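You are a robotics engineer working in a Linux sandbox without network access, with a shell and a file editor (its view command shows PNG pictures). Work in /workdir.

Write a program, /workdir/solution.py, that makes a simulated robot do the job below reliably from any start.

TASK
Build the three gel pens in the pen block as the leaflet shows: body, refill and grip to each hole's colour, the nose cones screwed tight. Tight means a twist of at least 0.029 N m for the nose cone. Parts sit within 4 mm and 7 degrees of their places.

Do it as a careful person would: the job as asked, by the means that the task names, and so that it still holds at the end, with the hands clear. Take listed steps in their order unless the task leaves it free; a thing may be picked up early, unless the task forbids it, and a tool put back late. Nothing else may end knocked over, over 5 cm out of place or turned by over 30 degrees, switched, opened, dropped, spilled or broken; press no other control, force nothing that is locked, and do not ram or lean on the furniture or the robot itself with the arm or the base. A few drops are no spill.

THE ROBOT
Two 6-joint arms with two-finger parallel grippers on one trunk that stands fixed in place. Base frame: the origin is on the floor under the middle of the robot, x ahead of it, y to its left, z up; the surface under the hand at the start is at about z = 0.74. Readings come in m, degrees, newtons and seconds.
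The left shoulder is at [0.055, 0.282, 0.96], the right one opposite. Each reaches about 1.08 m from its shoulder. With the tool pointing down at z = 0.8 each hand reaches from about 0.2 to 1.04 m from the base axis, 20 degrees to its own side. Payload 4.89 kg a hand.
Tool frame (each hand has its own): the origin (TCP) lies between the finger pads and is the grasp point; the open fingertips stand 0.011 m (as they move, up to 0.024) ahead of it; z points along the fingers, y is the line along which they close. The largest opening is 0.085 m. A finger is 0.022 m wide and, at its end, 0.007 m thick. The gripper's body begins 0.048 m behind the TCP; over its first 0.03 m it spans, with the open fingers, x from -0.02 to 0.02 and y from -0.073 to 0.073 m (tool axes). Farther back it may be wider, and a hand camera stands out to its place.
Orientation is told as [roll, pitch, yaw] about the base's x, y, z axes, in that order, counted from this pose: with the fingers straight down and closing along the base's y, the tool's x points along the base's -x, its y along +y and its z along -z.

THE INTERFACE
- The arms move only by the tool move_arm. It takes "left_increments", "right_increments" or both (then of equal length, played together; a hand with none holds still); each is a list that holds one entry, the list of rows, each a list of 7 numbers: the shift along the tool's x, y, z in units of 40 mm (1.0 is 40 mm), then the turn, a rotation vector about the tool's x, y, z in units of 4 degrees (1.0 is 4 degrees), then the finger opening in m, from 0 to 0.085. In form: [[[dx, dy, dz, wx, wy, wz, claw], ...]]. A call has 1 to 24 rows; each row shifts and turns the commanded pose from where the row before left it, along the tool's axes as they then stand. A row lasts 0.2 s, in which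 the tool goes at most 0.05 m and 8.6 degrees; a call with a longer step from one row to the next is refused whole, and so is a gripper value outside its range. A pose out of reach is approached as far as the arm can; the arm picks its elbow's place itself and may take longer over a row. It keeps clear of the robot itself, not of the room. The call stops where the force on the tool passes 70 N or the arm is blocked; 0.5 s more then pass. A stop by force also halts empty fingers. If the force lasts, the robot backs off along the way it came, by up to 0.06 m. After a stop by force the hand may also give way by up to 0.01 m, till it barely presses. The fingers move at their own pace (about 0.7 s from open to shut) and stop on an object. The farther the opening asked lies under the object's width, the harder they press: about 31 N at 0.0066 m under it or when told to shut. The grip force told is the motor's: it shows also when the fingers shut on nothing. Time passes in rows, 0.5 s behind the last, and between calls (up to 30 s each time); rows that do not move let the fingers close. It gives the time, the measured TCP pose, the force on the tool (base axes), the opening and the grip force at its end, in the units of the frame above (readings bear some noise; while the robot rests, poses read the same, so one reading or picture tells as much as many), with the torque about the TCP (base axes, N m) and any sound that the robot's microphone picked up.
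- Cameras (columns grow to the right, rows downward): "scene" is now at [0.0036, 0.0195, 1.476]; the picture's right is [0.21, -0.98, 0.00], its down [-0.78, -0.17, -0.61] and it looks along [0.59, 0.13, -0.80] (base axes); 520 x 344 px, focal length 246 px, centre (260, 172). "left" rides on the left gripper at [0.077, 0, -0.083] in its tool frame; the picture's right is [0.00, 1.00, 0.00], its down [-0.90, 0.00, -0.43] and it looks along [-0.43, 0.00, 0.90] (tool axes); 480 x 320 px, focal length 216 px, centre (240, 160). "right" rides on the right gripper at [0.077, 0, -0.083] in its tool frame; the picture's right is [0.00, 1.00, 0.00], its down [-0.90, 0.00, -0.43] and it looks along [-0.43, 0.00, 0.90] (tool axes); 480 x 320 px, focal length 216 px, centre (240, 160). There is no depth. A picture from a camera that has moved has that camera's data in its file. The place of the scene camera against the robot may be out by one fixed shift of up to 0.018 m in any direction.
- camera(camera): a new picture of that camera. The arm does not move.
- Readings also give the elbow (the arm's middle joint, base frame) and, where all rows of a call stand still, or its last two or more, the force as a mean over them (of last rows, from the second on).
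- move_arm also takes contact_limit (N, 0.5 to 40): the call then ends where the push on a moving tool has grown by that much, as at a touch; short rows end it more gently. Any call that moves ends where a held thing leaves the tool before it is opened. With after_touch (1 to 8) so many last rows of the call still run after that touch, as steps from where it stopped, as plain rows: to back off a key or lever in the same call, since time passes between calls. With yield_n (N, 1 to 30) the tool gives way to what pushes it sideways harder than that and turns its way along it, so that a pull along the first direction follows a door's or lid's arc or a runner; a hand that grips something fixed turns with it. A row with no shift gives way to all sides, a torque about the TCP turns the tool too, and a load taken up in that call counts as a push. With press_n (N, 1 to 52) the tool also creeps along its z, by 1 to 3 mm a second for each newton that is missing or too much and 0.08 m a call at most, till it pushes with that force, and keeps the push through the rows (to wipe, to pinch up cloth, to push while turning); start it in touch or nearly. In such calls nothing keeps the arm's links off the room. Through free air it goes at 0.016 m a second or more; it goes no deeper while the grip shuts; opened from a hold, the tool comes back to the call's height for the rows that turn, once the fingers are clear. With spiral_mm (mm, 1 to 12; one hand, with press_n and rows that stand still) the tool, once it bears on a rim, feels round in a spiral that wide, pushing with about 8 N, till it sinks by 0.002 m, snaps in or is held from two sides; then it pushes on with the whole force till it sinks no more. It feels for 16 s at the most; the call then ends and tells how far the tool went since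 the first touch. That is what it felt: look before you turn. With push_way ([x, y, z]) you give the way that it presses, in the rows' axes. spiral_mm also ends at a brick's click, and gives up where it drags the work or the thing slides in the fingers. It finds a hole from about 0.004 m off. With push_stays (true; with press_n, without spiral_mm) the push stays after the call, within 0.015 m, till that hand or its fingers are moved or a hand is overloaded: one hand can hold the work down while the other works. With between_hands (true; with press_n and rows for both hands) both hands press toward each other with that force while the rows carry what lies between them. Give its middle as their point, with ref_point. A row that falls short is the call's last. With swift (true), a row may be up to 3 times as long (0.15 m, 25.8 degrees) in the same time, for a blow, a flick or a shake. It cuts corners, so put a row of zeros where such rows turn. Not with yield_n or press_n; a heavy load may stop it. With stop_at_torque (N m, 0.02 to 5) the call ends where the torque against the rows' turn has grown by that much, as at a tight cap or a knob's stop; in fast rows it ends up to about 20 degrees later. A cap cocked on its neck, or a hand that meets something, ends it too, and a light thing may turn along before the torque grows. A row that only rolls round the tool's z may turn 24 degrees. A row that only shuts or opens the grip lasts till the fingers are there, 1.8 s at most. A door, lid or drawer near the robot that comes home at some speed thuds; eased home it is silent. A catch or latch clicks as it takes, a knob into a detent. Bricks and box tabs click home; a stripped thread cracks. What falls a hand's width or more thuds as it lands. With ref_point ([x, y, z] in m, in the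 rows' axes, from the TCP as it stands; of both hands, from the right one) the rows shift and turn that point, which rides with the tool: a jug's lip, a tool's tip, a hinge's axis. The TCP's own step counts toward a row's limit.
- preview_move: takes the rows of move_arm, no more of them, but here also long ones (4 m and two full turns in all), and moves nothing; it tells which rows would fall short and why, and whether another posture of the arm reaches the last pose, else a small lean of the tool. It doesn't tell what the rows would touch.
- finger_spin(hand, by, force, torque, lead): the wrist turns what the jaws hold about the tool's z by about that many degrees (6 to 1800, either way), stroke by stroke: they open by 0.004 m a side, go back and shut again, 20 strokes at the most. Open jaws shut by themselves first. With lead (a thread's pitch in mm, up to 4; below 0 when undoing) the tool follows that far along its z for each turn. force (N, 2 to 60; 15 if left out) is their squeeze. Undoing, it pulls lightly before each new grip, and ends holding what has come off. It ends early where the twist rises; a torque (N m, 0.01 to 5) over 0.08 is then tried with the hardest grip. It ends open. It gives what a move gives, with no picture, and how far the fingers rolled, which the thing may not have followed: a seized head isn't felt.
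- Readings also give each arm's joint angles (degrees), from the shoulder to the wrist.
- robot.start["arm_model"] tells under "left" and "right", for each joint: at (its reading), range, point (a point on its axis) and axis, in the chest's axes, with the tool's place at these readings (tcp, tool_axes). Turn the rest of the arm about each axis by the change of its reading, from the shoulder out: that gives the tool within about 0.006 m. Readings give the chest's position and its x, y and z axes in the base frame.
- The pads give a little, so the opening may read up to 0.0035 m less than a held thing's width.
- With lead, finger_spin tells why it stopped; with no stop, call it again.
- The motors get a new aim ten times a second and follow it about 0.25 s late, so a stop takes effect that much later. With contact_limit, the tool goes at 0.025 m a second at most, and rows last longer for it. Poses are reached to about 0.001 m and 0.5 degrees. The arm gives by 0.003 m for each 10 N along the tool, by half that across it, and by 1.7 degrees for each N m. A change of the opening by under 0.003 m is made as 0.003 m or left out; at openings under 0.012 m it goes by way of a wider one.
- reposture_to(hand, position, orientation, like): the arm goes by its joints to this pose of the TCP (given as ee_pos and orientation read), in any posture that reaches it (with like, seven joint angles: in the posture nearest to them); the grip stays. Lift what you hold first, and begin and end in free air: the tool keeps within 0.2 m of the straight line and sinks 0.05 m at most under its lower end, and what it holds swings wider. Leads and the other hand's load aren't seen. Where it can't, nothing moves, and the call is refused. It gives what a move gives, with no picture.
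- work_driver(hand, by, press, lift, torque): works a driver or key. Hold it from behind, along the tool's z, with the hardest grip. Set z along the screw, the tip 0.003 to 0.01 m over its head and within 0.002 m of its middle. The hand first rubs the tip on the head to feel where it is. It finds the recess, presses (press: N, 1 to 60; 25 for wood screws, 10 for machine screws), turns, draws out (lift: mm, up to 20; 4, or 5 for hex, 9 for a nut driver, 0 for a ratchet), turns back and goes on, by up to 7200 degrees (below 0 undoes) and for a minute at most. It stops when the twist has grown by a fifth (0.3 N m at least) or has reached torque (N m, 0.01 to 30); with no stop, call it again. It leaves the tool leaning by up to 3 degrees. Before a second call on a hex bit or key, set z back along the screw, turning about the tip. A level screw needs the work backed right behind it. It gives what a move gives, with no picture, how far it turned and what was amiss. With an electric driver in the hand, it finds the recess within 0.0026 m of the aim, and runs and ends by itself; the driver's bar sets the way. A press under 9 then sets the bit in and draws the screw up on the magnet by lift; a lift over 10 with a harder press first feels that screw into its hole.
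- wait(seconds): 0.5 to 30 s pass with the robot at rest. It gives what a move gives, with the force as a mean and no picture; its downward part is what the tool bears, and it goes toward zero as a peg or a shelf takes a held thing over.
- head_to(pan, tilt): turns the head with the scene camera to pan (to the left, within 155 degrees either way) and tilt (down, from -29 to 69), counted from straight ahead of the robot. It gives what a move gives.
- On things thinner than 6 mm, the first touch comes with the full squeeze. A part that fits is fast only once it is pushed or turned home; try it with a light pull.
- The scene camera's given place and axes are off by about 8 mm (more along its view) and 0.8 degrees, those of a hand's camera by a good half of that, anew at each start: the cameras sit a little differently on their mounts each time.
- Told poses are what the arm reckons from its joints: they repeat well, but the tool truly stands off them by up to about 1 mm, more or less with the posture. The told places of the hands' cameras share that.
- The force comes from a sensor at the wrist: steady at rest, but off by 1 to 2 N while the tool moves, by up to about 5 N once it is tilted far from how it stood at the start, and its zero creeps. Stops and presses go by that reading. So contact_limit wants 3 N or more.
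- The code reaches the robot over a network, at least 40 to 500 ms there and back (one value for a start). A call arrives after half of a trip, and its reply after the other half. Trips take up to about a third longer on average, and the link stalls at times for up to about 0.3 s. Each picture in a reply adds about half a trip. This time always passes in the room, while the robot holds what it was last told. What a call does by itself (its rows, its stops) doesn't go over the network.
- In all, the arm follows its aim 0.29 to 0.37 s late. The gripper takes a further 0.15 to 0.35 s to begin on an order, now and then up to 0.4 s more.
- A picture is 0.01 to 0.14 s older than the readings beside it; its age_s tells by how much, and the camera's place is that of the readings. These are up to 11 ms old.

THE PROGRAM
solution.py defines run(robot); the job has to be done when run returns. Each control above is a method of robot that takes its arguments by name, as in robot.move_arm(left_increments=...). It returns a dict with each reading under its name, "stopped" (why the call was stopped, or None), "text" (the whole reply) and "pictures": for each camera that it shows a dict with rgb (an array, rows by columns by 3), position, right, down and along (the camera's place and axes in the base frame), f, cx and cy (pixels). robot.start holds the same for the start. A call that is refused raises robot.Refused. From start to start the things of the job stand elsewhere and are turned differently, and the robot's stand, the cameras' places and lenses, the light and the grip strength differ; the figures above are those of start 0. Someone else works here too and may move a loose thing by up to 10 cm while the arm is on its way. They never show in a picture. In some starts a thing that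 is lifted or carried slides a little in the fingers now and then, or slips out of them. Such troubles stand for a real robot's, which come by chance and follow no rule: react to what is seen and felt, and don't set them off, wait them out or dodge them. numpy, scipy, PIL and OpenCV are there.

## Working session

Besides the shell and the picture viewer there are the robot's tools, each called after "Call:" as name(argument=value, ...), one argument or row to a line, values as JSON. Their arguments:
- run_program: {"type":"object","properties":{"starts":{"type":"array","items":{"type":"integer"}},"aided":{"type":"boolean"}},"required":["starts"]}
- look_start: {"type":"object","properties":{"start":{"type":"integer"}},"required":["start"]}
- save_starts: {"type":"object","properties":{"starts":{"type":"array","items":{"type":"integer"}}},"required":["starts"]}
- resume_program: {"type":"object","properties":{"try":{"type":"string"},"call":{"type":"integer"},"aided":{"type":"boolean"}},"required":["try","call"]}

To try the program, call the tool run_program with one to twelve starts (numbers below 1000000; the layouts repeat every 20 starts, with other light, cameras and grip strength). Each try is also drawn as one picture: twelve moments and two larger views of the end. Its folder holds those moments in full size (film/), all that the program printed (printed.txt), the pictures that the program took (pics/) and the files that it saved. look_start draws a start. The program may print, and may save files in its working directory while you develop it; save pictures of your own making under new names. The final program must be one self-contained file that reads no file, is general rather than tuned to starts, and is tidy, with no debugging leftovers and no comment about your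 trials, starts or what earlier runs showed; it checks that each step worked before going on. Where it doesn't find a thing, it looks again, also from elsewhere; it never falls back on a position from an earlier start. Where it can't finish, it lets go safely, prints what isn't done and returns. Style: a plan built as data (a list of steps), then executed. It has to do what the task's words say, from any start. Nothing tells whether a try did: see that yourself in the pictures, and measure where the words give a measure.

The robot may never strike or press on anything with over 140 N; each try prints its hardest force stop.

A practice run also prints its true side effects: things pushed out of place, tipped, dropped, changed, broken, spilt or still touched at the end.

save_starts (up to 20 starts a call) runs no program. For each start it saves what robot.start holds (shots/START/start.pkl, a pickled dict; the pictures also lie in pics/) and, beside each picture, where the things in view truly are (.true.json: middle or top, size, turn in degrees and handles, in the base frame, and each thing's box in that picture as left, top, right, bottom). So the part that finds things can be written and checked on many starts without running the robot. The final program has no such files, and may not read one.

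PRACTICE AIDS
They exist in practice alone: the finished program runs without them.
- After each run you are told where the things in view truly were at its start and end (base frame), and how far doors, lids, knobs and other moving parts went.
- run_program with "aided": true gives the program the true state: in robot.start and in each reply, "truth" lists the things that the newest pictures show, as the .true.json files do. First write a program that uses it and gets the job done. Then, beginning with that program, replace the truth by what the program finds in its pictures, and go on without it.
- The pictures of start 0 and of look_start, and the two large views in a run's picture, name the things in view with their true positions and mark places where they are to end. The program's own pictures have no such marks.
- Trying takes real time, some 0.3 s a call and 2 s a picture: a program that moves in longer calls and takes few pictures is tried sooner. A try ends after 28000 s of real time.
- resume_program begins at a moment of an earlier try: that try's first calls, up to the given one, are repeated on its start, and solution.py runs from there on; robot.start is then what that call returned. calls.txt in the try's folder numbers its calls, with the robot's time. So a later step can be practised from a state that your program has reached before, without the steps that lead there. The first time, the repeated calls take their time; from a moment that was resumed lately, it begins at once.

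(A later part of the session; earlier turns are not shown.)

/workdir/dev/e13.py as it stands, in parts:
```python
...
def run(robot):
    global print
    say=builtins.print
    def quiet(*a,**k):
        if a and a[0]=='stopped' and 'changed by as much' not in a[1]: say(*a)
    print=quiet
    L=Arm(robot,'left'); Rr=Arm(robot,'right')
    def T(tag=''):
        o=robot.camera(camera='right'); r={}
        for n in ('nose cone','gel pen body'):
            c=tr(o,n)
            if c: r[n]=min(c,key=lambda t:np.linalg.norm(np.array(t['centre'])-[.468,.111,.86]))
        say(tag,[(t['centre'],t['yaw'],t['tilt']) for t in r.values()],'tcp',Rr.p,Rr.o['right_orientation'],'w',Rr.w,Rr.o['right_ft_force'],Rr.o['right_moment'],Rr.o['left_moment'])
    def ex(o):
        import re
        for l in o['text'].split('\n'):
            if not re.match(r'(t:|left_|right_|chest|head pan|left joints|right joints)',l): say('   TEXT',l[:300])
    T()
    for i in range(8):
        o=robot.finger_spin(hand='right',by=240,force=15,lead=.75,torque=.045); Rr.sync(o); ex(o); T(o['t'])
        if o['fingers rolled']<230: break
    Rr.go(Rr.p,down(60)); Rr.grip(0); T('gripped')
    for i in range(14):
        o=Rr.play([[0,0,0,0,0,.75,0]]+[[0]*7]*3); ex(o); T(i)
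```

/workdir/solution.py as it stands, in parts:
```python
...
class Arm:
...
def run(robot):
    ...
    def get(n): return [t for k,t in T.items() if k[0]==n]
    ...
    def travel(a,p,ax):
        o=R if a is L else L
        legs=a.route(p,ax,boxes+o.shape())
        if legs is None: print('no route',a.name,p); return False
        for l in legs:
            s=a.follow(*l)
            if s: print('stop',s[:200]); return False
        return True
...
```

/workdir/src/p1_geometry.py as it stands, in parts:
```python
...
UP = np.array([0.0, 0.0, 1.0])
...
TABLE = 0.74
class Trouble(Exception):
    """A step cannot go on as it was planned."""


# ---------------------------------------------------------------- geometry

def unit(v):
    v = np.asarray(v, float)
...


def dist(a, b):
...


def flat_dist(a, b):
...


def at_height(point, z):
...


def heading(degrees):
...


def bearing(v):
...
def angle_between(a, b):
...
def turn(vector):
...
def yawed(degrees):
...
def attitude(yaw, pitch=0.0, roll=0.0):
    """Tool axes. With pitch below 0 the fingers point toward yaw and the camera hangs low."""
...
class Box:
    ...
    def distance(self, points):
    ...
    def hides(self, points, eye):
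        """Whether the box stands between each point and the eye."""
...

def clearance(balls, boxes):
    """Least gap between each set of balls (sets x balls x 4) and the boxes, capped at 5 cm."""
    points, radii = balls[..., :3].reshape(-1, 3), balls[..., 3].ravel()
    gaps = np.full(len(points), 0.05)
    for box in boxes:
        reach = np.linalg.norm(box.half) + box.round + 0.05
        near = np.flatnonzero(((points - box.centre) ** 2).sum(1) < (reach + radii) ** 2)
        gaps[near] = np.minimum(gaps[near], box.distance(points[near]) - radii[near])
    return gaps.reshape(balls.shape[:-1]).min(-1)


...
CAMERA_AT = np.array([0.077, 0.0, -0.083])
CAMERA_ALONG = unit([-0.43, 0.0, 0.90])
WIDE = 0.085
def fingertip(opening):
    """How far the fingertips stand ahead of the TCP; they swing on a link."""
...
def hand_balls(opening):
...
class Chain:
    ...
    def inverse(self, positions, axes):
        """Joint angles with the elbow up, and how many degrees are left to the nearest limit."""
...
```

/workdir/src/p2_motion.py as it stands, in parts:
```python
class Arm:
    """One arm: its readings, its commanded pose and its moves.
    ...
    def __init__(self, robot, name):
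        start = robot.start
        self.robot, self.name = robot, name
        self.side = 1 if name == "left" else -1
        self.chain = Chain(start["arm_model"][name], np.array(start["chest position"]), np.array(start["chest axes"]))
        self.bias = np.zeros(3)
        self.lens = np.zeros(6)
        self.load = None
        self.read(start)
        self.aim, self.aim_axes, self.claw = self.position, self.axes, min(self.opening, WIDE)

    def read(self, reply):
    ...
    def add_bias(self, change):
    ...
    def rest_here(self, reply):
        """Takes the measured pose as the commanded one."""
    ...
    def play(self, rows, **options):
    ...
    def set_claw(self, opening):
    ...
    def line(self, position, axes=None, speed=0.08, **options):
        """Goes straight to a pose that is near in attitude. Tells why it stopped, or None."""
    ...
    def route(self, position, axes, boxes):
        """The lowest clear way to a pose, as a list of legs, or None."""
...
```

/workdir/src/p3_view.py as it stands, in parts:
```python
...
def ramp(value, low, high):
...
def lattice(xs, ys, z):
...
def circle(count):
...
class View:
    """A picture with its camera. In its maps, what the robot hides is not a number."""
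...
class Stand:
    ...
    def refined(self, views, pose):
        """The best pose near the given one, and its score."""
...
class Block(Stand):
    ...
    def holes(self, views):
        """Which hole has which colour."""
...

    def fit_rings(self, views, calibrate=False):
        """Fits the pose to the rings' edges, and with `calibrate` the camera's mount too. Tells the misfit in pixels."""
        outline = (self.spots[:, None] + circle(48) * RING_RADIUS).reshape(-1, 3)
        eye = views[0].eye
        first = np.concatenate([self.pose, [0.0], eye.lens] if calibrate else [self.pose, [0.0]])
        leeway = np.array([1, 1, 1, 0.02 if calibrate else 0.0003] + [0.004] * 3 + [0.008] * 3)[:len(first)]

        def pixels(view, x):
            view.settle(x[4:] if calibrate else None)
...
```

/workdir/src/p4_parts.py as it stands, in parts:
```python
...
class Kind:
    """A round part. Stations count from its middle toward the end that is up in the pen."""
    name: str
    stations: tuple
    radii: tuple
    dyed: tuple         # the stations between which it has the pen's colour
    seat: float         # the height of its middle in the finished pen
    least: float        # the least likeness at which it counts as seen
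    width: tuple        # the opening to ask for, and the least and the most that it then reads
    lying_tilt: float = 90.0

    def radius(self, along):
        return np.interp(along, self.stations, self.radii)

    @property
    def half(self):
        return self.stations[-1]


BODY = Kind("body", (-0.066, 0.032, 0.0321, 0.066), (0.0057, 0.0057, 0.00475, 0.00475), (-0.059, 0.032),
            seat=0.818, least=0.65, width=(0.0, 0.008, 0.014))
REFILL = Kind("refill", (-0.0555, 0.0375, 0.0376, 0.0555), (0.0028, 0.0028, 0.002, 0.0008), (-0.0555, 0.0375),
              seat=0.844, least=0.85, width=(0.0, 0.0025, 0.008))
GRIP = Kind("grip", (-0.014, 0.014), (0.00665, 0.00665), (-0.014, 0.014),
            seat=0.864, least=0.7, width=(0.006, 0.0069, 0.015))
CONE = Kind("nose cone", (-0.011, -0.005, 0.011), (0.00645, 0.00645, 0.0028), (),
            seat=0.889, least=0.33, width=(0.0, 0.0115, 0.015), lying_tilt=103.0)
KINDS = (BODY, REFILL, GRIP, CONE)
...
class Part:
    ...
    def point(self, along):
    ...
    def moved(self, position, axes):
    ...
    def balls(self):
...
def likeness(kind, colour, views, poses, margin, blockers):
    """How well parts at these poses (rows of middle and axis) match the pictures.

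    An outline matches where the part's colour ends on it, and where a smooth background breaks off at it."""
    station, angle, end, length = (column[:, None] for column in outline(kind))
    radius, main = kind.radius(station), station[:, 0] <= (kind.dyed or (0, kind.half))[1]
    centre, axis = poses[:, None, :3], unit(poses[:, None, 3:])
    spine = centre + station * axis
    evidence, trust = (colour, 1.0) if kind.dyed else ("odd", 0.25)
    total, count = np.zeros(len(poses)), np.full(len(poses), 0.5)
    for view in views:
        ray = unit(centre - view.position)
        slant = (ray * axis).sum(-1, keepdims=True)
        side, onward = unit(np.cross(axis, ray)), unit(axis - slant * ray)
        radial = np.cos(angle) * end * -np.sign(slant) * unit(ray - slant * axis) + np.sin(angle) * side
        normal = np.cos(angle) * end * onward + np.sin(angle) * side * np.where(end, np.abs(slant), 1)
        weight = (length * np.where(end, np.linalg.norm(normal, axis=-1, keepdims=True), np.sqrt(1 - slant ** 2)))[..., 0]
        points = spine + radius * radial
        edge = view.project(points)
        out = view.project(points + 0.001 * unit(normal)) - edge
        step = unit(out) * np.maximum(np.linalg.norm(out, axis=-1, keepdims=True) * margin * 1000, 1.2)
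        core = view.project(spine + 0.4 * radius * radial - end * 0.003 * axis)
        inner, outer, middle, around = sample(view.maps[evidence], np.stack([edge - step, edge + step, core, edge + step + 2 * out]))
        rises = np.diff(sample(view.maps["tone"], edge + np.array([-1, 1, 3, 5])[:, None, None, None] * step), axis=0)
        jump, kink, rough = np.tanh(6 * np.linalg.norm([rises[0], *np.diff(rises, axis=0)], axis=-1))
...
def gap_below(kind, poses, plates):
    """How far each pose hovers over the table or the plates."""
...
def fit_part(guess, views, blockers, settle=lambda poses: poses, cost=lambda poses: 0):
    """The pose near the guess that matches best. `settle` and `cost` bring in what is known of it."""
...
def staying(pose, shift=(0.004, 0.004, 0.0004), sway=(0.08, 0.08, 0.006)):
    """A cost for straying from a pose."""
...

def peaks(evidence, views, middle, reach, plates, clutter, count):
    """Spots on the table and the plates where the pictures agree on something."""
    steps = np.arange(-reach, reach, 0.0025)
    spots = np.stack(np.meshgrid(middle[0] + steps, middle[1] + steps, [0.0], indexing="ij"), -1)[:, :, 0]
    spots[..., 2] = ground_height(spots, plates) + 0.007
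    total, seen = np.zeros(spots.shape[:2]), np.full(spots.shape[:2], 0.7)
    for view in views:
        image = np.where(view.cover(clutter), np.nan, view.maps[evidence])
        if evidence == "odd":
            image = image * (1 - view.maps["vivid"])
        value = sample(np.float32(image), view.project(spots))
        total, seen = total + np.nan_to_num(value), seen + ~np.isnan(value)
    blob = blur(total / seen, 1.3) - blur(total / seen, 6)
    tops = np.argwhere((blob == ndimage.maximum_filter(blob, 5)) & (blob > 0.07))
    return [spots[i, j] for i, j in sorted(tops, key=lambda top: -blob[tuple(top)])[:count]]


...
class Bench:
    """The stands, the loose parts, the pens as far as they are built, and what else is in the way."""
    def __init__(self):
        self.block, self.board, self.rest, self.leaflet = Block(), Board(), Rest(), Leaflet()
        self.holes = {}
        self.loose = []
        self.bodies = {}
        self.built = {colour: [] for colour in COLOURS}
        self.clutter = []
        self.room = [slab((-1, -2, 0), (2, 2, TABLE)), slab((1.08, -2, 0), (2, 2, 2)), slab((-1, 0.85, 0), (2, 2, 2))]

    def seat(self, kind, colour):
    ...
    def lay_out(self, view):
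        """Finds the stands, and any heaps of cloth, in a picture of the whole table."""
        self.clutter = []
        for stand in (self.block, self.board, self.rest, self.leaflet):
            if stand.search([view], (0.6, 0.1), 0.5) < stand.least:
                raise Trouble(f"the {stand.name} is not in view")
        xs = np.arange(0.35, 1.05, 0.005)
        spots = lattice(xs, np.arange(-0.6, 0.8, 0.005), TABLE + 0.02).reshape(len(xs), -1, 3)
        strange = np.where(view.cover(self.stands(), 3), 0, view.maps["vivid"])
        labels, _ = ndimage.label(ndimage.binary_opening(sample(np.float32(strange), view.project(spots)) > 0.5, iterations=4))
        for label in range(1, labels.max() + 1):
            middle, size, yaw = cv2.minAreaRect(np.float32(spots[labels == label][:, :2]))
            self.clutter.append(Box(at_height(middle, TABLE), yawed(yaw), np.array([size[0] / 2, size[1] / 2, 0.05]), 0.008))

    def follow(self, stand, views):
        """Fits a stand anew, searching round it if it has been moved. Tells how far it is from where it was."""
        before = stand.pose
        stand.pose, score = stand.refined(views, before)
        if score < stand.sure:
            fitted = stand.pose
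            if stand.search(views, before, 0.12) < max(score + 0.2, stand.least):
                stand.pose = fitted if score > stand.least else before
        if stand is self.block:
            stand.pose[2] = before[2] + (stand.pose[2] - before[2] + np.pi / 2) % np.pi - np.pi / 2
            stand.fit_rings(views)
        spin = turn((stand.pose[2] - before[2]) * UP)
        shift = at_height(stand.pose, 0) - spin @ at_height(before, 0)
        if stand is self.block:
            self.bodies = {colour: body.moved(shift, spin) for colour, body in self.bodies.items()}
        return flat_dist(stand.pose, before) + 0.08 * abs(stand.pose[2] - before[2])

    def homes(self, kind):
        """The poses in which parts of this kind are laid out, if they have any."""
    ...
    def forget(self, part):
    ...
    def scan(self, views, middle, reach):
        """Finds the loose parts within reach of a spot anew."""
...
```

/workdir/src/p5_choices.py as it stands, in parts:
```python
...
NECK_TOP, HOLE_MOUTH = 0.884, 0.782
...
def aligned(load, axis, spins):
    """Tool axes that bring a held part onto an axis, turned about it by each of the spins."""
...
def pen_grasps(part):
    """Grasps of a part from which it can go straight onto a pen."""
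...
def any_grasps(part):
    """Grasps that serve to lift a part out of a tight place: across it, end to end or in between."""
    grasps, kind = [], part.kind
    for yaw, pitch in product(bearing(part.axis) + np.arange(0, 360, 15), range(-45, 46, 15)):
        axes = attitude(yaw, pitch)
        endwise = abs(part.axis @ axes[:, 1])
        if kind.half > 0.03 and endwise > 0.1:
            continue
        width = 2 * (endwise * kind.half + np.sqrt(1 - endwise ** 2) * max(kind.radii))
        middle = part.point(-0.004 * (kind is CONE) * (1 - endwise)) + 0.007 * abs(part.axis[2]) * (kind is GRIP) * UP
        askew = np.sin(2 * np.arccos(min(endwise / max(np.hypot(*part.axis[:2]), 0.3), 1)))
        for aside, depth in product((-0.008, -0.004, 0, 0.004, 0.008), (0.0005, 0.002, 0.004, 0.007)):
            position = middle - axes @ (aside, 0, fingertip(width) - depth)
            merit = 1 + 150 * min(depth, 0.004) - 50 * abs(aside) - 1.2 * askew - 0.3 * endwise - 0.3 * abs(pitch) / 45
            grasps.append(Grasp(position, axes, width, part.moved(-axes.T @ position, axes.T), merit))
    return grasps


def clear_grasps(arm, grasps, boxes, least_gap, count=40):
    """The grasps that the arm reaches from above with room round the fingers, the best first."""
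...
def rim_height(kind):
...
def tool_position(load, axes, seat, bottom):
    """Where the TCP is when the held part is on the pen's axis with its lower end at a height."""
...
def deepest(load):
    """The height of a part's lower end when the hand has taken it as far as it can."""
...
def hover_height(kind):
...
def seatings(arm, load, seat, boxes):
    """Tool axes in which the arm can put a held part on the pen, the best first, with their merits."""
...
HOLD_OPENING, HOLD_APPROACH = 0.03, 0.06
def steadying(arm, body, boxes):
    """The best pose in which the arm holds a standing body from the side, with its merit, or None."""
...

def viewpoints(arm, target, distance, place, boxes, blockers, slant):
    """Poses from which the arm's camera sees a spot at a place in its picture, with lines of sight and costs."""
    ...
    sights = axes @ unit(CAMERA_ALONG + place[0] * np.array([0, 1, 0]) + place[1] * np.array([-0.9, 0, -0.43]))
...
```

```bash
cd /workdir; python - <<'E'
s=open('src/p5_choices.py').read()
i=s.index('def viewpoints(')
s=s[:i]+'''def viewpoints(arm, marks, distance, place, slant, boxes, blockers):
    """Poses that show the marks at a place in the arm's picture, with their lines of sight and their costs."""
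    target = marks.mean(0)
    axes = np.array([attitude(yaw, pitch) for yaw in range(-180, 180, 20) for pitch in range(-55, 96, 15)])
    sights = axes @ unit(CAMERA_ALONG + place[0] * np.array([0, 1, 0]) + place[1] * np.array([-0.9, 0, -0.43]))
    slants = np.degrees(np.arccos(-sights[:, 2]))
    axes, sights = (array[(slants >= slant[0]) & (slants <= slant[1])] for array in (axes, sights))
    cameras = target - distance * sights
    positions = cameras - axes @ CAMERA_AT
    gaps, spare = arm.room(positions, axes, WIDE, boxes)
    hidden = np.array([np.any([box.hides(marks, camera) for box in blockers], 0).mean() for camera in cameras])
    shade = np.linalg.norm((positions - 0.08 * axes[:, :, 2] - target)[:, :2], axis=1)
    good = (gaps > 0.018) & (spare > 6)
    return positions[good], axes[good], sights[good], (2 * hidden + 0.5 * ramp(shade, 0.12, 0.04))[good]
'''
s=s.replace("np.sqrt(1 - endwise ** 2)","np.sqrt(max(1 - endwise ** 2, 0))")
open('src/p5_choices.py','w').write(s)
s=open('src/p4_parts.py').read()
s=s.replace("np.sqrt(1 - slant ** 2)","np.sqrt(1.000001 - slant ** 2)")
s=s.replace('''        self.clutter = []
        self.room =''','''        self.clutter = []
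        self.bare = np.zeros((0, 3))
        self.room =''')
s=s.replace('''    def follow(self, stand''','''        spots = lattice(np.arange(0.34, 0.6, 0.02), np.arange(-0.4, 0.55, 0.02), TABLE)
        self.bare = spots[np.nan_to_num(view.at("mat", spots[:, None] + 0.07 * circle(16))).mean(1) > 0.55]
        self.loose = [Part(kind, colour, pose[:3], pose[3:]) for kind, step in ((BODY, 2), (REFILL, 1))
                      for colour, pose in zip(COLOURS, self.homes(kind)[::step])]

    def follow(self, stand''').replace("0.05]), 0.008))\n\n        spots","0.05]), 0.008))\n        spots")
s+='''

def fit_held(part, pads, views, blockers):
    """Where a part truly is that may have slid or swung between the pads, whose middle and axes are given."""
    middle, axes = pads
    pose = np.concatenate([part.centre, part.axis])
    starts = [part.moved(middle - spin @ middle + slide * UP, spin)
              for spin in turn(np.radians(np.arange(-32, 33, 2 if part.kind.half > 0.03 else 8))[:, None] * axes[:, 1])
              for slide in np.arange(-0.015, 0.0061, 0.003)]
    poses = np.array([np.concatenate([start.centre, start.axis]) for start in starts])

    def cost(tries):
        strayed = ((tries[:, :3] - pose[:3]) ** 2).sum(1) / 0.004 ** 2 + ((unit(tries[:, 3:]) - pose[3:]) ** 2).sum(1) / 0.15 ** 2
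        askew = (unit(tries[:, 3:]) @ axes[:, 1] / 0.02) ** 2 + ((tries[:, :3] - pose[:3]) @ axes[:, 1] / 0.002) ** 2
        return 0.07 * np.tanh(strayed / 2) + 0.02 * askew

    best = starts[np.argmax(likeness(part.kind, part.colour, views, poses, 0.002, blockers) - cost(poses))]
    return max((fit_part(start, views, blockers, cost=cost) for start in (part, best)), key=lambda fit: fit.score)
'''
# move fit_held before the bench section
i=s.index('\n\ndef fit_held('); f=s[i:]; s=s[:i]
j=s.index('\n\ndef peaks(')
s=s[:j]+f.rstrip('\n')+'\n'+s[j:]
open('src/p4_parts.py','w').write(s)
E
cat > src/p6_builder.py <<'E'


# ---------------------------------------------------------------- the work

CALIBRATION_PLACES = ((0, -0.1), (0.35, -0.25), (-0.35, -0.3), (0, 0.1), (-0.4, -0.05), (0.4, -0.05), (0, -0.35))
TIGHT = 0.05


class Builder:
    """The robot's skills for this job. Each one raises Trouble where what it sees or feels is amiss."""

    def __init__(self, robot):
        self.robot, self.bench = robot, Bench()
        self.left, self.right = Arm(robot, "left"), Arm(robot, "right")
        self.eyes = {arm: Eye(arm.name, arm) for arm in (self.left, self.right)}
        self.holding = None
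        self.last_seen = {}
        self.failed_grasps = []
        self.tight = set()

    # ---- moving and looking

    def other(self, arm):
        return self.right if arm is self.left else self.left

    def nearer(self, point):
        return self.left if point[1] > 0.12 else self.right

    def held(self, arm):
        return arm.load.moved(arm.position, arm.axes)

    def obstacles(self, arm, but=None):
        other = self.other(arm)
        return self.bench.boxes(but) + other.shape() + (self.held(other).boxes() if other.load else [])

    def travel(self, arm, position, axes, boxes=None):
        """Goes to a pose round all that is known. Tells whether there was a way."""
        legs = arm.route(position, axes, self.obstacles(arm) if boxes is None else boxes)
        for leg in legs or ():
            stopped = arm.follow(*leg)
            self.check_load(arm)
            if stopped:
                raise Trouble(f"the {arm.name} arm was stopped on its way: {stopped}")
        return legs is not None

    def go(self, arm, position, axes):
        if not self.travel(arm, position, axes):
            self.park(self.other(arm))
            if not self.travel(arm, position, axes):
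                raise Trouble(f"there is no clear way for the {arm.name} arm")

    def park(self, arm):
        if dist(arm.aim, arm.home()[0]) > 0.01 and arm.load is None and not self.travel(arm, *arm.home()):
            arm.line(arm.aim + 0.03 * UP, speed=0.025, contact_limit=6)
            self.travel(arm, *arm.home())

    def check_load(self, arm):
        if arm.load is not None and arm.opening < arm.least_opening:
            name, self.last_seen[arm.load.kind], arm.load = arm.load.kind.name, arm.position, None
            raise Trouble(f"the {name} slipped out of the {arm.name} hand")

    def view(self, arm, picture=None):
        picture = picture or self.robot.camera(camera=arm.name)["pictures"][arm.name]
        shape = arm.shape()
        return View(picture, self.eyes[arm], shape[1:2] + shape[4:-6])

    def look(self, arm, marks, count, distance, slant=(0, 45), places=((0, -0.2),)):
        """Takes pictures of some points from as many different sides."""
        if arm.claw < WIDE:
            self.open_wide(arm)
        marks = marks if np.ndim(marks) == 2 else marks + np.vstack([0.007 * circle(4), 0.004 * UP])
        blockers = self.bench.blockers() + self.other(arm).shape()
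        views, used = [], []
        for place in (places * count)[:count]:
            for stretch in (1, 1.25, 1.6):
                positions, axes, sights, costs = viewpoints(arm, marks, distance * stretch, place, slant, self.obstacles(arm), blockers)
                if len(costs) > 8:
                    break
            if not len(costs):
                continue
            costs = costs + 0.06 * np.abs(arm.chain.inverse(positions, axes)[0] - arm.q).sum(1)
            for sight in used:
                costs = costs + 1.5 * ramp(np.degrees(np.arccos(np.clip(sights @ sight, -1, 1))), 55, 0) ** 2
            for best in np.argsort(costs)[:4]:
                if self.travel(arm, positions[best], axes[best]):
                    used.append(sights[best])
                    views.append(self.view(arm))
                    break
        if len(views) < min(count, 2):
            raise Trouble(f"the {arm.name} camera finds no place to look from")
        return views

    def open_wide(self, arm):
        if arm.room(arm.aim[None], arm.aim_axes[None], WIDE, self.obstacles(arm))[0][0] < 0.004:
            if not self.travel(arm, arm.aim + 0.08 * UP, arm.aim_axes):
                self.park(arm)
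        arm.set_claw(WIDE)

    # ---- finding things

    def lay_out(self):
        """Finds the stands in the head's picture, with the arms out of the way."""
        for arm in (self.left, self.right):
            if self.eyes[arm].grey is None:
                self.view(arm, self.robot.start["pictures"][arm.name])
            if not self.travel(arm, *arm.home(), self.bench.room + self.other(arm).shape()):
                raise Trouble("the arms cannot get out of the way")
        pan, tilt = self.robot.start["head pan, tilt"]
        for aside in (0, 20, -20):
            if aside:
                self.robot.head_to(pan=pan + aside, tilt=tilt - 5)
            picture = self.robot.camera(camera="scene")["pictures"]["scene"]
            if self.bench.lay_out(View(picture, Eye("scene"), self.left.shape() + self.right.shape())):
                return
        raise Trouble("the stands are not all in view")

    def calibrate(self, side):
        """Finds how a hand's camera sits from the rings on the block. The left arm's readings set the frame."""
        arm, bench = getattr(self, side), self.bench
        block, before = bench.block, bench.block.pose
        views = self.look(arm, block.middle(), 1, 0.3, slant=(0, 25))
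        if block.search(views, before, 0.12) < block.least:
            raise Trouble("the block is not where it was")
        block.pose[2] = before[2] + (block.pose[2] - before[2] + np.pi / 2) % np.pi - np.pi / 2
        views += self.look(arm, block.place(block.spots), 7, 0.22, slant=(10, 50), places=CALIBRATION_PLACES)
        block.pose = block.refined(views, block.pose)[0]
        if len(views) < 5 or block.fit_rings(views, calibrate=True) > 0.4:
            self.eyes[arm].lens = np.zeros(6)
            raise Trouble("the pictures of the block do not agree")
        shift = at_height(block.pose - before, 0)
        if arm is self.right and np.linalg.norm(shift) < 0.004:
            arm.add_bias(shift)
            block.pose = block.pose - shift
        if arm is self.left:
            bench.holes = block.holes(views)
            bench.leaflet.pose = bench.leaflet.refined(views, bench.leaflet.pose + shift * (np.linalg.norm(shift) < 0.04))[0]
        self.park(arm)

    def survey(self, middle, reach=0.17, distance=0.29):
        """Looks over a piece of the table and takes in the stands and the parts there."""
        arm = self.nearer(middle)
        self.park(self.other(arm))
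        views = self.look(arm, at_height(middle, PLATE_TOP), 5, distance, slant=(0, 38))
        self.follow_stands(views, middle, reach)
        self.bench.scan(views, middle, reach)

    def follow_stands(self, views, middle, reach):
        """Refits the stands round a spot. Tells which of them have been moved."""
        bench = self.bench
        near = [stand for stand in (bench.board, bench.rest, bench.block) if flat_dist(stand.pose, middle) < min(reach + 0.08, 0.14)]
        return [stand for stand in near if bench.follow(stand, views) > 0.008]

    def take_stock(self, name):
        stand = getattr(self.bench, name)
        self.survey(stand.middle(), 0.17 if name == "board" else 0.09)
        self.park(self.nearer(stand.pose))

    def candidates(self, kind, colour):
        """The known loose parts that would do, those with the most room round them first."""
        bench = self.bench
        parts = [part for part in bench.loose if part.kind is kind and part.colour in (colour, None)]
        return sorted(parts, key=lambda part: -clearance(part.balls()[None] + (0, 0, 0.006, 0), bench.boxes(part)[1:])[0])

    def search(self, kind, colour):
        """Looks for a part that is not known to lie anywhere: where it was, round the stands, then all over."""
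        bench = self.bench
        home = bench.rest if kind is BODY else bench.board
        places = [(self.last_seen[kind], 0.17)] if kind in self.last_seen else []
        places += [(home.middle(), 0.17), (bench.block.middle(), 0.17)]
        places += [(spot, 0.07) for spot in bench.board.place(lattice((-0.045, 0.045), (0.08,), TABLE))]
        places += [(spot, 0.17) for spot in lattice((0.42, 0.62), (0.05, -0.17, 0.27, -0.39, 0.49), TABLE)]
        for middle, reach in places:
            self.survey(middle, reach, 0.29 if reach > 0.1 else 0.22)
            if self.candidates(kind, colour):
                return
        raise Lost(f"no {kind.name} is to be found")

    def locate(self, kind, colour):
        """Finds a part and measures it from close by."""
        for _ in range(4):
            if not self.candidates(kind, colour):
                self.search(kind, colour)
            known = self.candidates(kind, colour)[0]
            arm, middle = self.nearer(known.centre), known.centre
            self.last_seen[kind] = middle
            self.park(self.other(arm))
            views = self.look(arm, middle, 6 if kind is CONE else 3, 0.2, slant=(0, 48) if kind is not REFILL else (25, 60))
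            for stand in self.follow_stands(views, middle, 0.04):
                self.survey(stand.middle())
                break
            else:
                self.bench.scan(views, middle, 0.04)
                for part in self.candidates(kind, colour):
                    if dist(part.centre, middle) < 0.012:
                        return part
        raise Trouble(f"the {kind.name} keeps escaping a close look")

    # ---- picking up and putting down

    def untried(self, grasps):
        """The grasps, with those marked down that are like one that has failed."""
        for grasp, (position, axes) in product(grasps, self.failed_grasps):
            if dist(grasp.position, position) < 0.006 and np.abs(np.diag(grasp.axes.T @ axes))[1:].min() > 0.95:
                grasp.merit -= 0.8
        return grasps

    def team_for(self, part, colour):
        """The best arm and grasp with which a part can go straight onto its pen, or None."""
        grasps, best = self.untried(pen_grasps(part)), None
        first = self.nearer(part.centre)
        for arm in (first, self.other(first)):
            other = self.other(arm)
            boxes, tried = self.bench.boxes(part) + other.shape(*other.home(), WIDE), {}
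            for grasp in clear_grasps(arm, grasps, boxes, 0.0004):
                lean = tuple(np.round(grasp.load.axis, 2))
                if lean not in tried:
                    tried[lean] = self.seating(arm, grasp.load, colour, but=part)
                if tried[lean] is not None:
                    merit = grasp.merit + min(tried[lean][2] - 0.8, 0)
                    if best is None or merit > best[2]:
                        best = arm, grasp, merit
                if best is not None and grasp.merit <= best[2]:
                    break
            if best is not None and best[2] > part.kind.good_grasp:
                break
        return best

    def pick(self, arm, part, grasp, least_opening):
        """Takes a part and lifts it clear."""
        self.park(self.other(arm))
        top = part.centre[2] + abs(part.axis[2]) * part.kind.half
        lift = max(0.04, top - grasp.position[2] + 0.04) * UP
        arm.set_claw(grasp.opening)
        self.go(arm, grasp.position + lift, grasp.axes)
        self.failed_grasps.append((grasp.position, grasp.axes))
        stopped = (arm.line(grasp.position + 0.012 * UP, speed=0.02, contact_limit=4)
                   or arm.line(grasp.position, speed=0.008, contact_limit=4))
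        if stopped and arm.position[2] > grasp.position[2] + 0.002:
            arm.line(arm.aim + lift, speed=0.04)
            raise Trouble(f"the fingers met something on the way to the {part.kind.name}")
        if stopped:
            arm.line(arm.aim + 0.001 * UP)
        arm.set_claw(part.kind.claw)
        if arm.opening < least_opening:
            arm.set_claw(grasp.opening)
            arm.line(arm.aim + lift, speed=0.04)
            raise Trouble(f"the fingers closed beside the {part.kind.name}")
        self.bench.forget(part)
        off = arm.axes.T @ (grasp.position - arm.position) * (1, 0, 1)
        arm.load, arm.least_opening = replace(grasp.load, centre=grasp.load.centre + off), least_opening
        arm.line(arm.aim + (0.055 if part.kind is REFILL else 0.04) * UP, speed=0.03)
        self.check_load(arm)
        self.failed_grasps.pop()

    def put_aside(self, arm):
        """Lays what the arm holds on a bare piece of the table."""
        bench, load = self.bench, arm.load
        boxes = self.obstacles(arm)
        room = clearance(np.column_stack([bench.bare, np.zeros(len(bench.bare))])[:, None], boxes[1:], 0.12)
        wish = np.array([0.44, np.clip(arm.position[1], -0.1, 0.3), TABLE])
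        spots = bench.bare[np.argsort(np.linalg.norm(bench.bare - wish, axis=1) - 4 * room)[:4]]
        tilts = [arm.axes] if abs(self.held(arm).axis[2]) < 0.35 or load.kind.half < 0.03 else []
        tilts += [axes for axes in aligned(load, heading(0), np.arange(0, 360, 10)) if axes[2, 2] < -0.4 and abs(axes[2, 1]) < 0.1]
        for spot, tilt in product(spots, tilts):
            axes = np.array([yawed(yaw) @ tilt for yaw in range(0, 360, 20)])
            positions = spot - (axes @ load.centre) * (1, 1, 0)
            part = load.moved(positions[0], axes[0])
            pads = hand_balls(arm.opening)
            lowest = min(gap_below(load.kind, np.concatenate([part.centre, part.axis])[None], [])[0],
                         (pads[:, :3] @ tilt[2] - pads[:, 3]).min() - 0.0005)
            positions = positions - (lowest - 0.0005) * UP
            gaps, spare = arm.room(positions + 0.03 * UP, axes, arm.opening + 0.012, boxes, load)
            toward = axes @ load.axis @ unit(at_height(arm.chain.base - spot, 0))
            for best in np.argsort(-(np.minimum(spare, 25) / 25 + 0.5 * toward))[:6]:
                if gaps[best] > 0.015 and self.travel(arm, positions[best] + 0.03 * UP, axes[best]):
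                    if arm.line(positions[best] + 0.008 * UP, speed=0.02, contact_limit=4) or arm.line(positions[best], speed=0.008, contact_limit=3):
                        arm.line(arm.aim + 0.001 * UP)
                    bench.loose.append(self.held(arm))
                    arm.load = None
                    arm.set_claw(max(arm.opening, 2 * max(load.kind.radii)) + 0.012)
                    arm.line(arm.aim + 0.05 * UP, speed=0.04)
                    return
        raise Trouble(f"there is no place to put the {load.kind.name} down")

    def fetch(self, kind, colour):
        """Gets a part into a hand, by way of the bare table where it leans or is hemmed in."""
        for moves in range(4):
            part = self.locate(kind, colour)
            team = None if part.leaning and kind is CONE and moves < 2 else self.team_for(part, colour)
            in_the_open = clearance(part.balls()[None], self.bench.boxes(part)[1:])[0] > 0.04
            if team and (team[2] > kind.good_grasp or moves > 1 or (in_the_open and moves)):
                self.pick(team[0], part, team[1], kind.least_opening)
                return team[0]
            arm = self.nearer(part.centre)
            grasps = clear_grasps(arm, self.untried(any_grasps(part)), self.obstacles(arm, part), -0.002)
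            if not grasps:
                raise Trouble(f"the {kind.name} cannot be reached")
            self.pick(arm, part, grasps[0], min(kind.least_opening, kind.claw + 0.003))
            self.put_aside(arm)
        raise Trouble(f"the {kind.name} does not come to lie well")

    # ---- at the block

    def seating(self, worker, load, colour, but=None):
        """The worker's axes, the helper's holding pose and their merit for putting a part on its pen, or None."""
        bench, helper = self.bench, self.other(worker)
        seat, best = bench.seat(load.kind, colour), None
        boxes = [box for box in bench.boxes(but) if box.distance(seat.point(-0.01)) > 0.03 or box.half[0] > 0 or load.kind is BODY]
        options = seatings(worker, load, seat, boxes)
        if worker.load is not None:
            options = [(axes, merit + 0.6 * (np.trace(axes.T @ worker.axes) > 2.9)) for axes, merit in options]
        for axes, merit in sorted(options, key=lambda option: -option[1]):
            if best is not None and merit <= best[2]:
                break
            hold = None
            if load.kind is not BODY:
                sweep = [box for bottom in (deepest(load), hover_height(load.kind))
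                         for box in worker.shape(tool_position(load, axes, seat, bottom), axes, 0.026)]
                hold = steadying(helper, bench.seat(BODY, colour), boxes + sweep)
                if hold is None:
                    continue
                merit += min(hold[2] - 1.3, 0)
            if best is None or merit > best[2]:
                best = axes, hold, merit
        return best

    def sight_pen(self, arm, colour, marks, count=3):
        """Measures the block and the pen's body anew. Gives the pictures."""
        bench = self.bench
        for _ in range(3):
            views = self.look(arm, marks(), count, 0.2, slant=(40, 72), places=((0, -0.15),))
            if bench.follow(bench.block, views) < 0.01:
                break
        if BODY in bench.built[colour]:
            hole = bench.block.place(bench.block.spots)[bench.holes[colour]]
            upright = np.concatenate([at_height(hole, BODY.seat), UP])
            body = fit_part(bench.seat(BODY, colour), views, self.blockers(arm), cost=staying(upright, (0.003, 0.003, 0.001), 0.05))
            if body.score < BODY.least:
                raise Trouble(f"the {colour} body is not seen in its hole")
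            bench.bodies[colour] = replace(body, centre=body.point((BODY.seat - body.centre[2]) / body.axis[2]))
        return views

    def blockers(self, arm):
        other = self.other(arm)
        return self.bench.blockers() + [box for box in other.shape()[:-6] if box.round == 0]

    def hold(self, helper, pose):
        """The helper closes round the pen's body."""
        position, axes = pose[:2]
        helper.set_claw(HOLD_OPENING)
        if not self.travel(helper, position - HOLD_APPROACH * axes[:, 2], axes):
            raise Trouble("there is no clear way to the pen for the helping hand")
        self.holding = helper
        if helper.line(position, speed=0.025, contact_limit=4):
            raise Trouble("the helping hand met something on its way to the pen")
        helper.set_claw(0.0)
        if helper.opening < BODY.least_opening:
            raise Trouble("the helping hand closed beside the pen")

    def let_go(self):
        helper, self.holding = self.holding, None
        if helper is not None:
            helper.set_claw(HOLD_OPENING)
            helper.line(helper.aim - HOLD_APPROACH * helper.aim_axes[:, 2], speed=0.05)

    def line_up(self, worker, colour):
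        """Brings the held part over its place, as the other hand's camera sees both. Gives the holding pose."""
        bench, helper, kind = self.bench, self.other(worker), worker.load.kind
        for looks in range(4):
            seating = self.seating(worker, worker.load, colour)
            if seating is None:
                raise Trouble(f"the {kind.name} cannot be put on as it lies in the hand")
            axes, seat = seating[0], bench.seat(kind, colour)
            position = tool_position(worker.load, axes, seat, hover_height(kind))
            if looks and dist(position, worker.position) < 0.012 and np.trace(axes.T @ worker.axes) > 2.97:
                worker.line(position, axes, speed=0.02)
                return seating[1]
            self.go(worker, position, axes)
            before, part = bench.block.pose, self.held(worker)
            views = self.sight_pen(helper, colour, lambda: np.array(
                [part.point(-kind.half), part.point(-kind.half * 0.6), bench.seat(BODY, colour).point(-0.03),
                 bench.seat(BODY, colour).point(0.03)]))
            pads = worker.position + 0.012 * worker.axes[:, 2], worker.axes
            seen = fit_held(part, pads, views, self.blockers(helper))
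            if kind.dyed and seen.score > kind.least / 2:
                load = seen.moved(-worker.axes.T @ worker.position, worker.axes.T)
                worker.load = replace(load, axis=unit(load.axis * (1, 0, 1)))
        raise Trouble(f"the {kind.name} cannot be lined up")

    def insert(self, worker, colour):
        """Feels the held part into its place. Tells whether it went in."""
        load, axes = worker.load, worker.aim_axes
        kind, seat = load.kind, self.bench.seat(load.kind, colour)
        enough = min(deepest(load) + 0.006, rim_height(kind) - 0.001)
        worker.line(tool_position(load, axes, seat, rim_height(kind) + 0.003), speed=0.012, contact_limit=3)
        for _ in range(3):
            before = self.held(worker).point(-kind.half)[2]
            reply = worker.play([[0.0] * 6 + [worker.claw]] * 2, press_n=kind.push, spiral_mm=4,
                                push_way=list(map(float, worker.axes.T @ -seat.axis)))
            worker.rest_here(reply)
            self.check_load(worker)
            bottom = self.held(worker).point(-kind.half)[2]
            if bottom < enough or bottom > before - 0.005:
                break
        if bottom < enough:
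            worker.line(worker.aim + 0.0008 * UP)
            return True
        worker.line(at_height(worker.aim, tool_position(load, axes, seat, hover_height(kind))[2]), speed=0.03)
        return False

    def mount(self, kind, colour):
        """Puts one part on the pen of this colour."""
        bench = self.bench
        worker = self.fetch(kind, colour)
        for _ in range(3):
            hold = self.line_up(worker, colour)
            if hold is not None:
                self.hold(self.other(worker), hold)
            if self.insert(worker, colour):
                break
            self.let_go()
        else:
            raise Trouble(f"the {kind.name} does not go in")
        worker.load = None
        worker.set_claw(2 * max(kind.radii) + 0.01)
        worker.line(at_height(worker.aim, max(worker.aim[2] + 0.04, NECK_TOP + 0.06)), speed=0.04)
        self.let_go()
        bench.built[colour].append(kind)
        self.last_seen[kind] = bench.seat(kind, colour).centre
        self.confirm(self.other(worker), kind, colour)

    def confirm(self, arm, kind, colour):
        """Checks in pictures that a part sits in its pen."""
        bench = self.bench
        views = self.sight_pen(arm, colour, lambda: bench.seat(BODY, colour).point(np.array([[-0.03], [0.03], [0.07]])), 2)
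        seat = bench.seat(kind, colour)
        if kind is GRIP or kind is CONE:
            seen = fit_part(seat, views, self.blockers(arm), cost=staying(np.concatenate([seat.centre, seat.axis]), (0.002, 0.002, 0.008), 0.05))
            self.seen = seen

    def screw(self, colour):
        """Screws the nose cone tight from above while the other hand holds the body."""
        bench = self.bench
        marks = lambda: bench.seat(BODY, colour).point(np.array([[-0.03], [0.03], [0.07]]))
        worker = max((self.right, self.left), key=lambda arm: (self.screwing(arm, colour) or [-9])[-1] + 0.3 * (arm is self.right))
        helper = self.other(worker)
        for looks in range(3):
            poses = self.screwing(worker, colour)
            if poses is None:
                raise Trouble("the nose cone cannot be reached from above")
            position, axes, hold, _ = poses
            if looks and dist(position + 0.03 * UP, worker.position) < 0.01:
                break
            worker.set_claw(0.022)
            self.go(worker, position + 0.03 * UP, axes)
            self.sight_pen(helper, colour, marks, 2)
        self.hold(helper, hold)
        worker.line(position + 0.03 * UP, axes)
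        if worker.line(position, speed=0.015, contact_limit=4):
            raise Trouble("the fingers met the nose cone's tip")
        rolled = 0
        while rolled < 2000:
            reply = self.robot.finger_spin(hand=worker.name, by=480, force=15, torque=TIGHT, lead=1.0 * (rolled < 900))
            worker.rest_here(reply)
            worker.claw = worker.opening
            rolled += abs(reply["fingers rolled"])
            if "twist" in reply["text"] and "rose" in reply["text"]:
                break
        worker.line(worker.aim + 0.05 * UP, speed=0.04)
        self.let_go()
        if not 700 < rolled < 2000:
            raise Trouble(f"the nose cone turned by {rolled:.0f} degrees")

    def screwing(self, worker, colour):
        """The worker's pose on the nose cone, the helper's holding pose and their merit, or None."""
        bench = self.bench
        body = bench.seat(BODY, colour)
        position = body.point(0.8825 - BODY.seat + fingertip(0.013))
        boxes = [box for box in bench.boxes() if box.distance(body.point(0.04)) > 0.03 or box.half[0] > 0]
        axes = turn(np.cross(UP, body.axis)) @ np.array([attitude(yaw) for yaw in range(-180, 180, 30)])
        q, spare = worker.chain.inverse(np.tile(position + 0.03 * UP, (len(axes), 1)), axes)
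        best = np.argmin(np.abs(q[:, 5]))
        swing = axes[np.abs(q[:, 5] - q[best, 5]) < np.radians(100)]
        gap = worker.room(np.tile(position, (len(swing), 1)), swing, 0.022, boxes)[0].min()
        if gap < 0.003 or spare[best] < 4:
            return None
        hold = steadying(self.other(worker), body, boxes + [box for turned in swing for box in worker.shape(position, turned, 0.022)])
        return hold and (position, axes[best], hold, min(hold[2], 1.3) + min(spare[best], 20) / 20)

    def clear_hands(self):
        """Lets go safely and takes both hands away."""
        for arm in (self.left, self.right):
            if arm is not self.holding and flat_dist(arm.position, self.bench.block.pose if self.bench.block.pose is not None else (9, 9)) < 0.12:
                arm.line(arm.aim + max(0.0, NECK_TOP + 0.06 - arm.aim[2]) * UP, speed=0.025, contact_limit=6)
        self.let_go()
        for arm in (self.left, self.right):
            if arm.load is not None:
                self.park(self.other(arm))
                self.put_aside(arm)
        for arm in (self.left, self.right, self.left):
            self.park(arm)


# ---------------------------------------------------------------- the plan

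@dataclass(frozen=True)
class Step:
    name: str
    skill: str
    arguments: tuple = ()
    pen: str = None     # the steps of one pen depend on each other; all depend on those of no pen
    tries: int = 3


PLAN = [Step("find the stands", "lay_out"),
        Step("set the left camera true", "calibrate", ("left",)),
        Step("set the right camera true", "calibrate", ("right",)),
        Step("look over the parts board", "take_stock", ("board",)),
        Step("look over the pen rest", "take_stock", ("rest",))]
PLAN += [Step(f"put in the {colour} body", "mount", (BODY, colour), colour, 6) for colour in COLOURS]
PLAN += [Step(f"put in the {colour} refill", "mount", (REFILL, colour), colour, 6) for colour in COLOURS]
PLAN += [Step(f"put on the {colour} grip", "mount", (GRIP, colour), colour, 6) for colour in COLOURS]
PLAN += [step for colour in COLOURS for step in (Step(f"put a nose cone on the {colour} pen", "mount", (CONE, colour), colour, 6),
                                                 Step(f"screw the {colour} pen's nose cone tight", "screw", (colour,), colour))]


def attempt(builder, skill, *arguments):
    """Runs one skill. Gives the trouble that stopped it, or None."""
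    try:
        getattr(builder, skill)(*arguments)
    except (Trouble, builder.robot.Refused) as trouble:
        return trouble
    return None


def run(robot):
    builder, undone = Builder(robot), []
    for step in PLAN:
        if any(failed.pen in (None, step.pen) for failed in undone):
            undone.append(step)
            continue
        for _ in range(step.tries):
            trouble = attempt(builder, step.skill, *step.arguments)
            if trouble is None:
                break
            print(f"{step.name}: {trouble}")
            attempt(builder, "clear_hands")
            if isinstance(trouble, Lost):
                break
        if trouble is not None:
            undone.append(step)
    attempt(builder, "clear_hands")
    print("Not done: " + "; ".join(step.name for step in undone) if undone else "All three pens are built.")
E
python - <<'E'
s=open('/workdir/src/p1_geometry.py').read()
s=s.replace('''    """A step cannot go on as it was planned."""
''','''    """A step cannot go on as it was planned."""


class Lost(Trouble):
    """A part is nowhere to be found, so that trying again is of no use."""
''')
s=s.replace('''def clearance(balls, boxes):
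    """Least gap between each set of balls (sets x balls x 4) and the boxes, capped at 5 cm."""''','''def clearance(balls, boxes, most=0.05):
    """Least gap between each set of balls (sets x balls x 4) and the boxes, up to `most`."""''').replace("np.full(len(points), 0.05)","np.full(len(points), most)").replace("box.round + 0.05","box.round + most")
open('/workdir/src/p1_geometry.py','w').write(s)
s=open('/workdir/src/p2_motion.py').read()
s=s.replace("        self.lens = np.zeros(6)\n        self.load = None\n","        self.load, self.least_opening = None, 0.0\n")
open('/workdir/src/p2_motion.py','w').write(s)
s=open('/workdir/src/p4_parts.py').read()
s=s.replace('''    width: tuple        # the opening to ask for, and the least and the most that it then reads
''','''    claw: float         # the opening to ask for when gripping it
    least_opening: float
    good_grasp: float   # the merit below which it is first moved to the bare table
    push: float
''')
s=s.replace("width=(0.0, 0.008, 0.014)","claw=0.0, least_opening=0.008, good_grasp=0.5, push=4").replace("width=(0.0, 0.0025, 0.008)","claw=0.0, least_opening=0.0025, good_grasp=0.5, push=4").replace("width=(0.006, 0.0069, 0.015)","claw=0.006, least_opening=0.0069, good_grasp=1.8, push=6").replace("width=(0.0, 0.0115, 0.015)","claw=0.0, least_opening=0.005, good_grasp=1.3, push=5")
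s=s.replace('''                raise Trouble(f"the {stand.name} is not in view")''','''                return False''')
s=s.replace('''self.homes(kind)[::step])]
''','''self.homes(kind)[::step])]
        return True
''').replace('"""Finds the stands, and any heaps of cloth, in a picture of the whole table."""','"""Finds the stands, heaps of cloth and bare places in a picture of the whole table. Tells whether it did."""')
open('/workdir/src/p4_parts.py','w').write(s)
E
cat > dev/debug.py <<'E'


# ======== development only
import time as _time, traceback as _tb
np.set_printoptions(precision=1, suppress=True, linewidth=200)
_N = {BODY: 'gel pen body', REFILL: 'gel refill', GRIP: 'pen grip', CONE: 'nose cone'}
class _Spy:
    def __init__(s, robot):
        s.r = robot; s.start = robot.start; s.Refused = robot.Refused; s.truth = []; s.t = 0; s.n = 0; s.pics = 0
    def __getattr__(s, name):
        f = getattr(s.r, name)
        def call(**k):
            o = f(**k); s.n += 1; s.t = o.get('t', s.t)
            if name == 'camera': s.pics += 1
            if o.get('truth'): s.truth = o['truth']
            txt = o.get('text', '')
            extra = [l for l in txt.split('\n') if 'sound' in l.lower() or 'first touch' in l or 'rolled' in l or 'twist' in l]
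            if o.get('stopped') or extra or 'spiral_mm' in k:
                h = 'left' if ('left_increments' in k or k.get('hand') == 'left') else 'right'
                _log(f"   {name} {h} z={o[h+'_ee_pos'][2]} op={o[h+'_opening']} F={o[h+'_ft_force']} Mz={o[h+'_moment'][2]} stop={str(o.get('stopped'))[:50]} {[e[:110] for e in extra]}")
            return o
        return call
_S = [None]
def _log(t): print(f"[{_S[0].n} p{_S[0].pics} {_S[0].t:.0f}s] {t}", flush=True)
def _err(p):
    ts = [t for t in _S[0].truth if t['name'] == _N[p.kind]]
    if not ts: return ''
    t = min(ts, key=lambda t: dist(t['centre'], p.centre))
    return f"err {(p.centre - t['centre']) * 1000} truth tilt {t['tilt']}"
def _d(p): return f"{p.colour or ''} {p.kind.name} {(p.centre*1000)} tilt {p.tilt():.0f} hd {bearing(p.axis):.0f} sc {p.score:.2f}{' L'*p.leaning} {_err(p)}"
def _wrap(owner, name, after=None, before=None):
    f = owner[name] if isinstance(owner, dict) else getattr(owner, name)
    def g(*a, **k):
        if before: _log(before(*a, **k))
        o = f(*a, **k)
        if after:
            t = after(o, *a, **k)
            if t: _log(t)
        return o
    if isinstance(owner, dict): owner[name] = g
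    else: setattr(owner, name, g)
_G = globals()
_wrap(Builder, 'locate', lambda o, *a: ' located ' + _d(o))
_wrap(Builder, 'pick', lambda o, b, arm, *a: f'  picked op {arm.opening} sq {arm.squeeze}', lambda b, arm, p, g, l: f" pick {arm.name} merit {g.merit:.2f} open {g.opening*1000:.0f} lean {np.degrees(np.arctan2(g.load.axis[0], -g.load.axis[2])):.0f} down {angle_between(g.axes[:,2],-UP):.0f} roll {np.degrees(np.arcsin(g.axes[2,1])):.0f} load {g.load.centre*1000}")
_wrap(Builder, 'team_for', lambda o, *a: f"  team {o and (o[0].name, round(o[2],2))}")
_wrap(Builder, 'put_aside', None, lambda b, arm: ' put aside')
_wrap(Builder, 'search', None, lambda b, k, c: f' search {k.name} {c}')
_wrap(Builder, 'survey', lambda o, b, m, *a, **k: f" survey {m[:2]*1000}: " + ', '.join(f"{(p.colour or '')[:2]}{p.kind.name[0]} {p.score:.2f}" for p in b.bench.loose))
_wrap(Builder, 'hold', lambda o, b, h, p: f"  hold {h.name} merit {p[2]:.2f} op {h.opening} F {h.force}")
_wrap(Builder, 'sight_pen', lambda o, b, arm, c, *a: f"  pen n{len(o)} " + (_d(b.bench.bodies[c]) if c in b.bench.bodies else ''))
_wrap(Builder, 'confirm', lambda o, b, arm, k, c: '  confirm ' + _d(b.seen) if k in (GRIP, CONE) and hasattr(b, 'seen') else None)
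_wrap(Builder, 'insert', lambda o, b, w, c: f"  inserted {o} bottom {b.held(w).point(-w.load.kind.half)*1000} op {w.opening}", lambda b, w, c: f"  insert {w.name} seat {b.bench.seat(w.load.kind, c).point(-w.load.kind.half)*1000} deepest {deepest(w.load)*1000:.1f}")
_wrap(_G, 'fit_held', lambda o, p, pads, *a: f"  held moved {pads[1].T@(o.centre-p.centre)*1000} turned {angle_between(o.axis,p.axis):.1f} sc {o.score:.2f} {_err(o)} | assumed {_err(p)}")
_wrap(Bench, 'follow', lambda o, b, s, v: f"  {s.name} moved {o*1000:.0f}" if o > .003 else None)
_wrap(Block, 'fit_rings', lambda o, b, v, calibrate=False: f"  rings {o:.2f} n{len(v)} {b.pose[:2]*1000} bias {v[0].eye.arm.bias*1000}" if calibrate or o > .4 else None)
_wrap(_G, 'attempt', lambda o, *a: o and f"!!! {o}", lambda b, s, *a: f"== {s} {[getattr(x,'name',x) for x in a]} cpu {_time.process_time():.0f}")
_run = run
def run(robot):
    import sys, io
    _S[0] = _Spy(robot); out = sys.stdout; sys.stdout = open('log.txt', 'w')
    try: _run(_S[0])
    except Exception: _tb.print_exc(file=sys.stdout)
    sys.stdout.close(); sys.stdout = out
    L = open('log.txt').read().strip().split('\n')
    print('\n'.join([l[:150] for l in L if '!!!' in l][:6] + [l[:200] for l in L[-1:]]), _S[0].t)
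E
cat > dev/build.sh <<'E'
#!/bin/bash
cd /workdir; cat src/p[1-6]_*.py "$@" > solution.py; python -m py_compile solution.py && wc -l solution.py
E
chmod +x dev/build.sh; dev/build.sh dev/debug.py; cat /tmp/b.txt | tail -2
```

```text
1822 solution.py
38 | 2.9/1.4/0.0 2.9/1.4/0.0 2.9/1.4/0.0 | 3.2/2.0/1.1 3.2/2.0/1.5 3.2/2.0/1.7 | 3.2/2.0/1.2 3.0/2.0/1.3L 3.2/2.0/1.5 | [0 any 2.3] [0 any 1.4] [0 any 2.5] 26s
39 | 2.9/1.4/0.0 2.9/1.4/0.0 2.9/1.4/0.0 | 3.2/2.0/1.6 3.2/2.0/1.5 3.2/2.0/1.8 | 3.2/2.0/1.3 [68 any 3.2] 3.1/2.0/1.4 | 1.9/2.0/2.0L 1.1/1.1/1.4 [0 any 2.7] 25s
```

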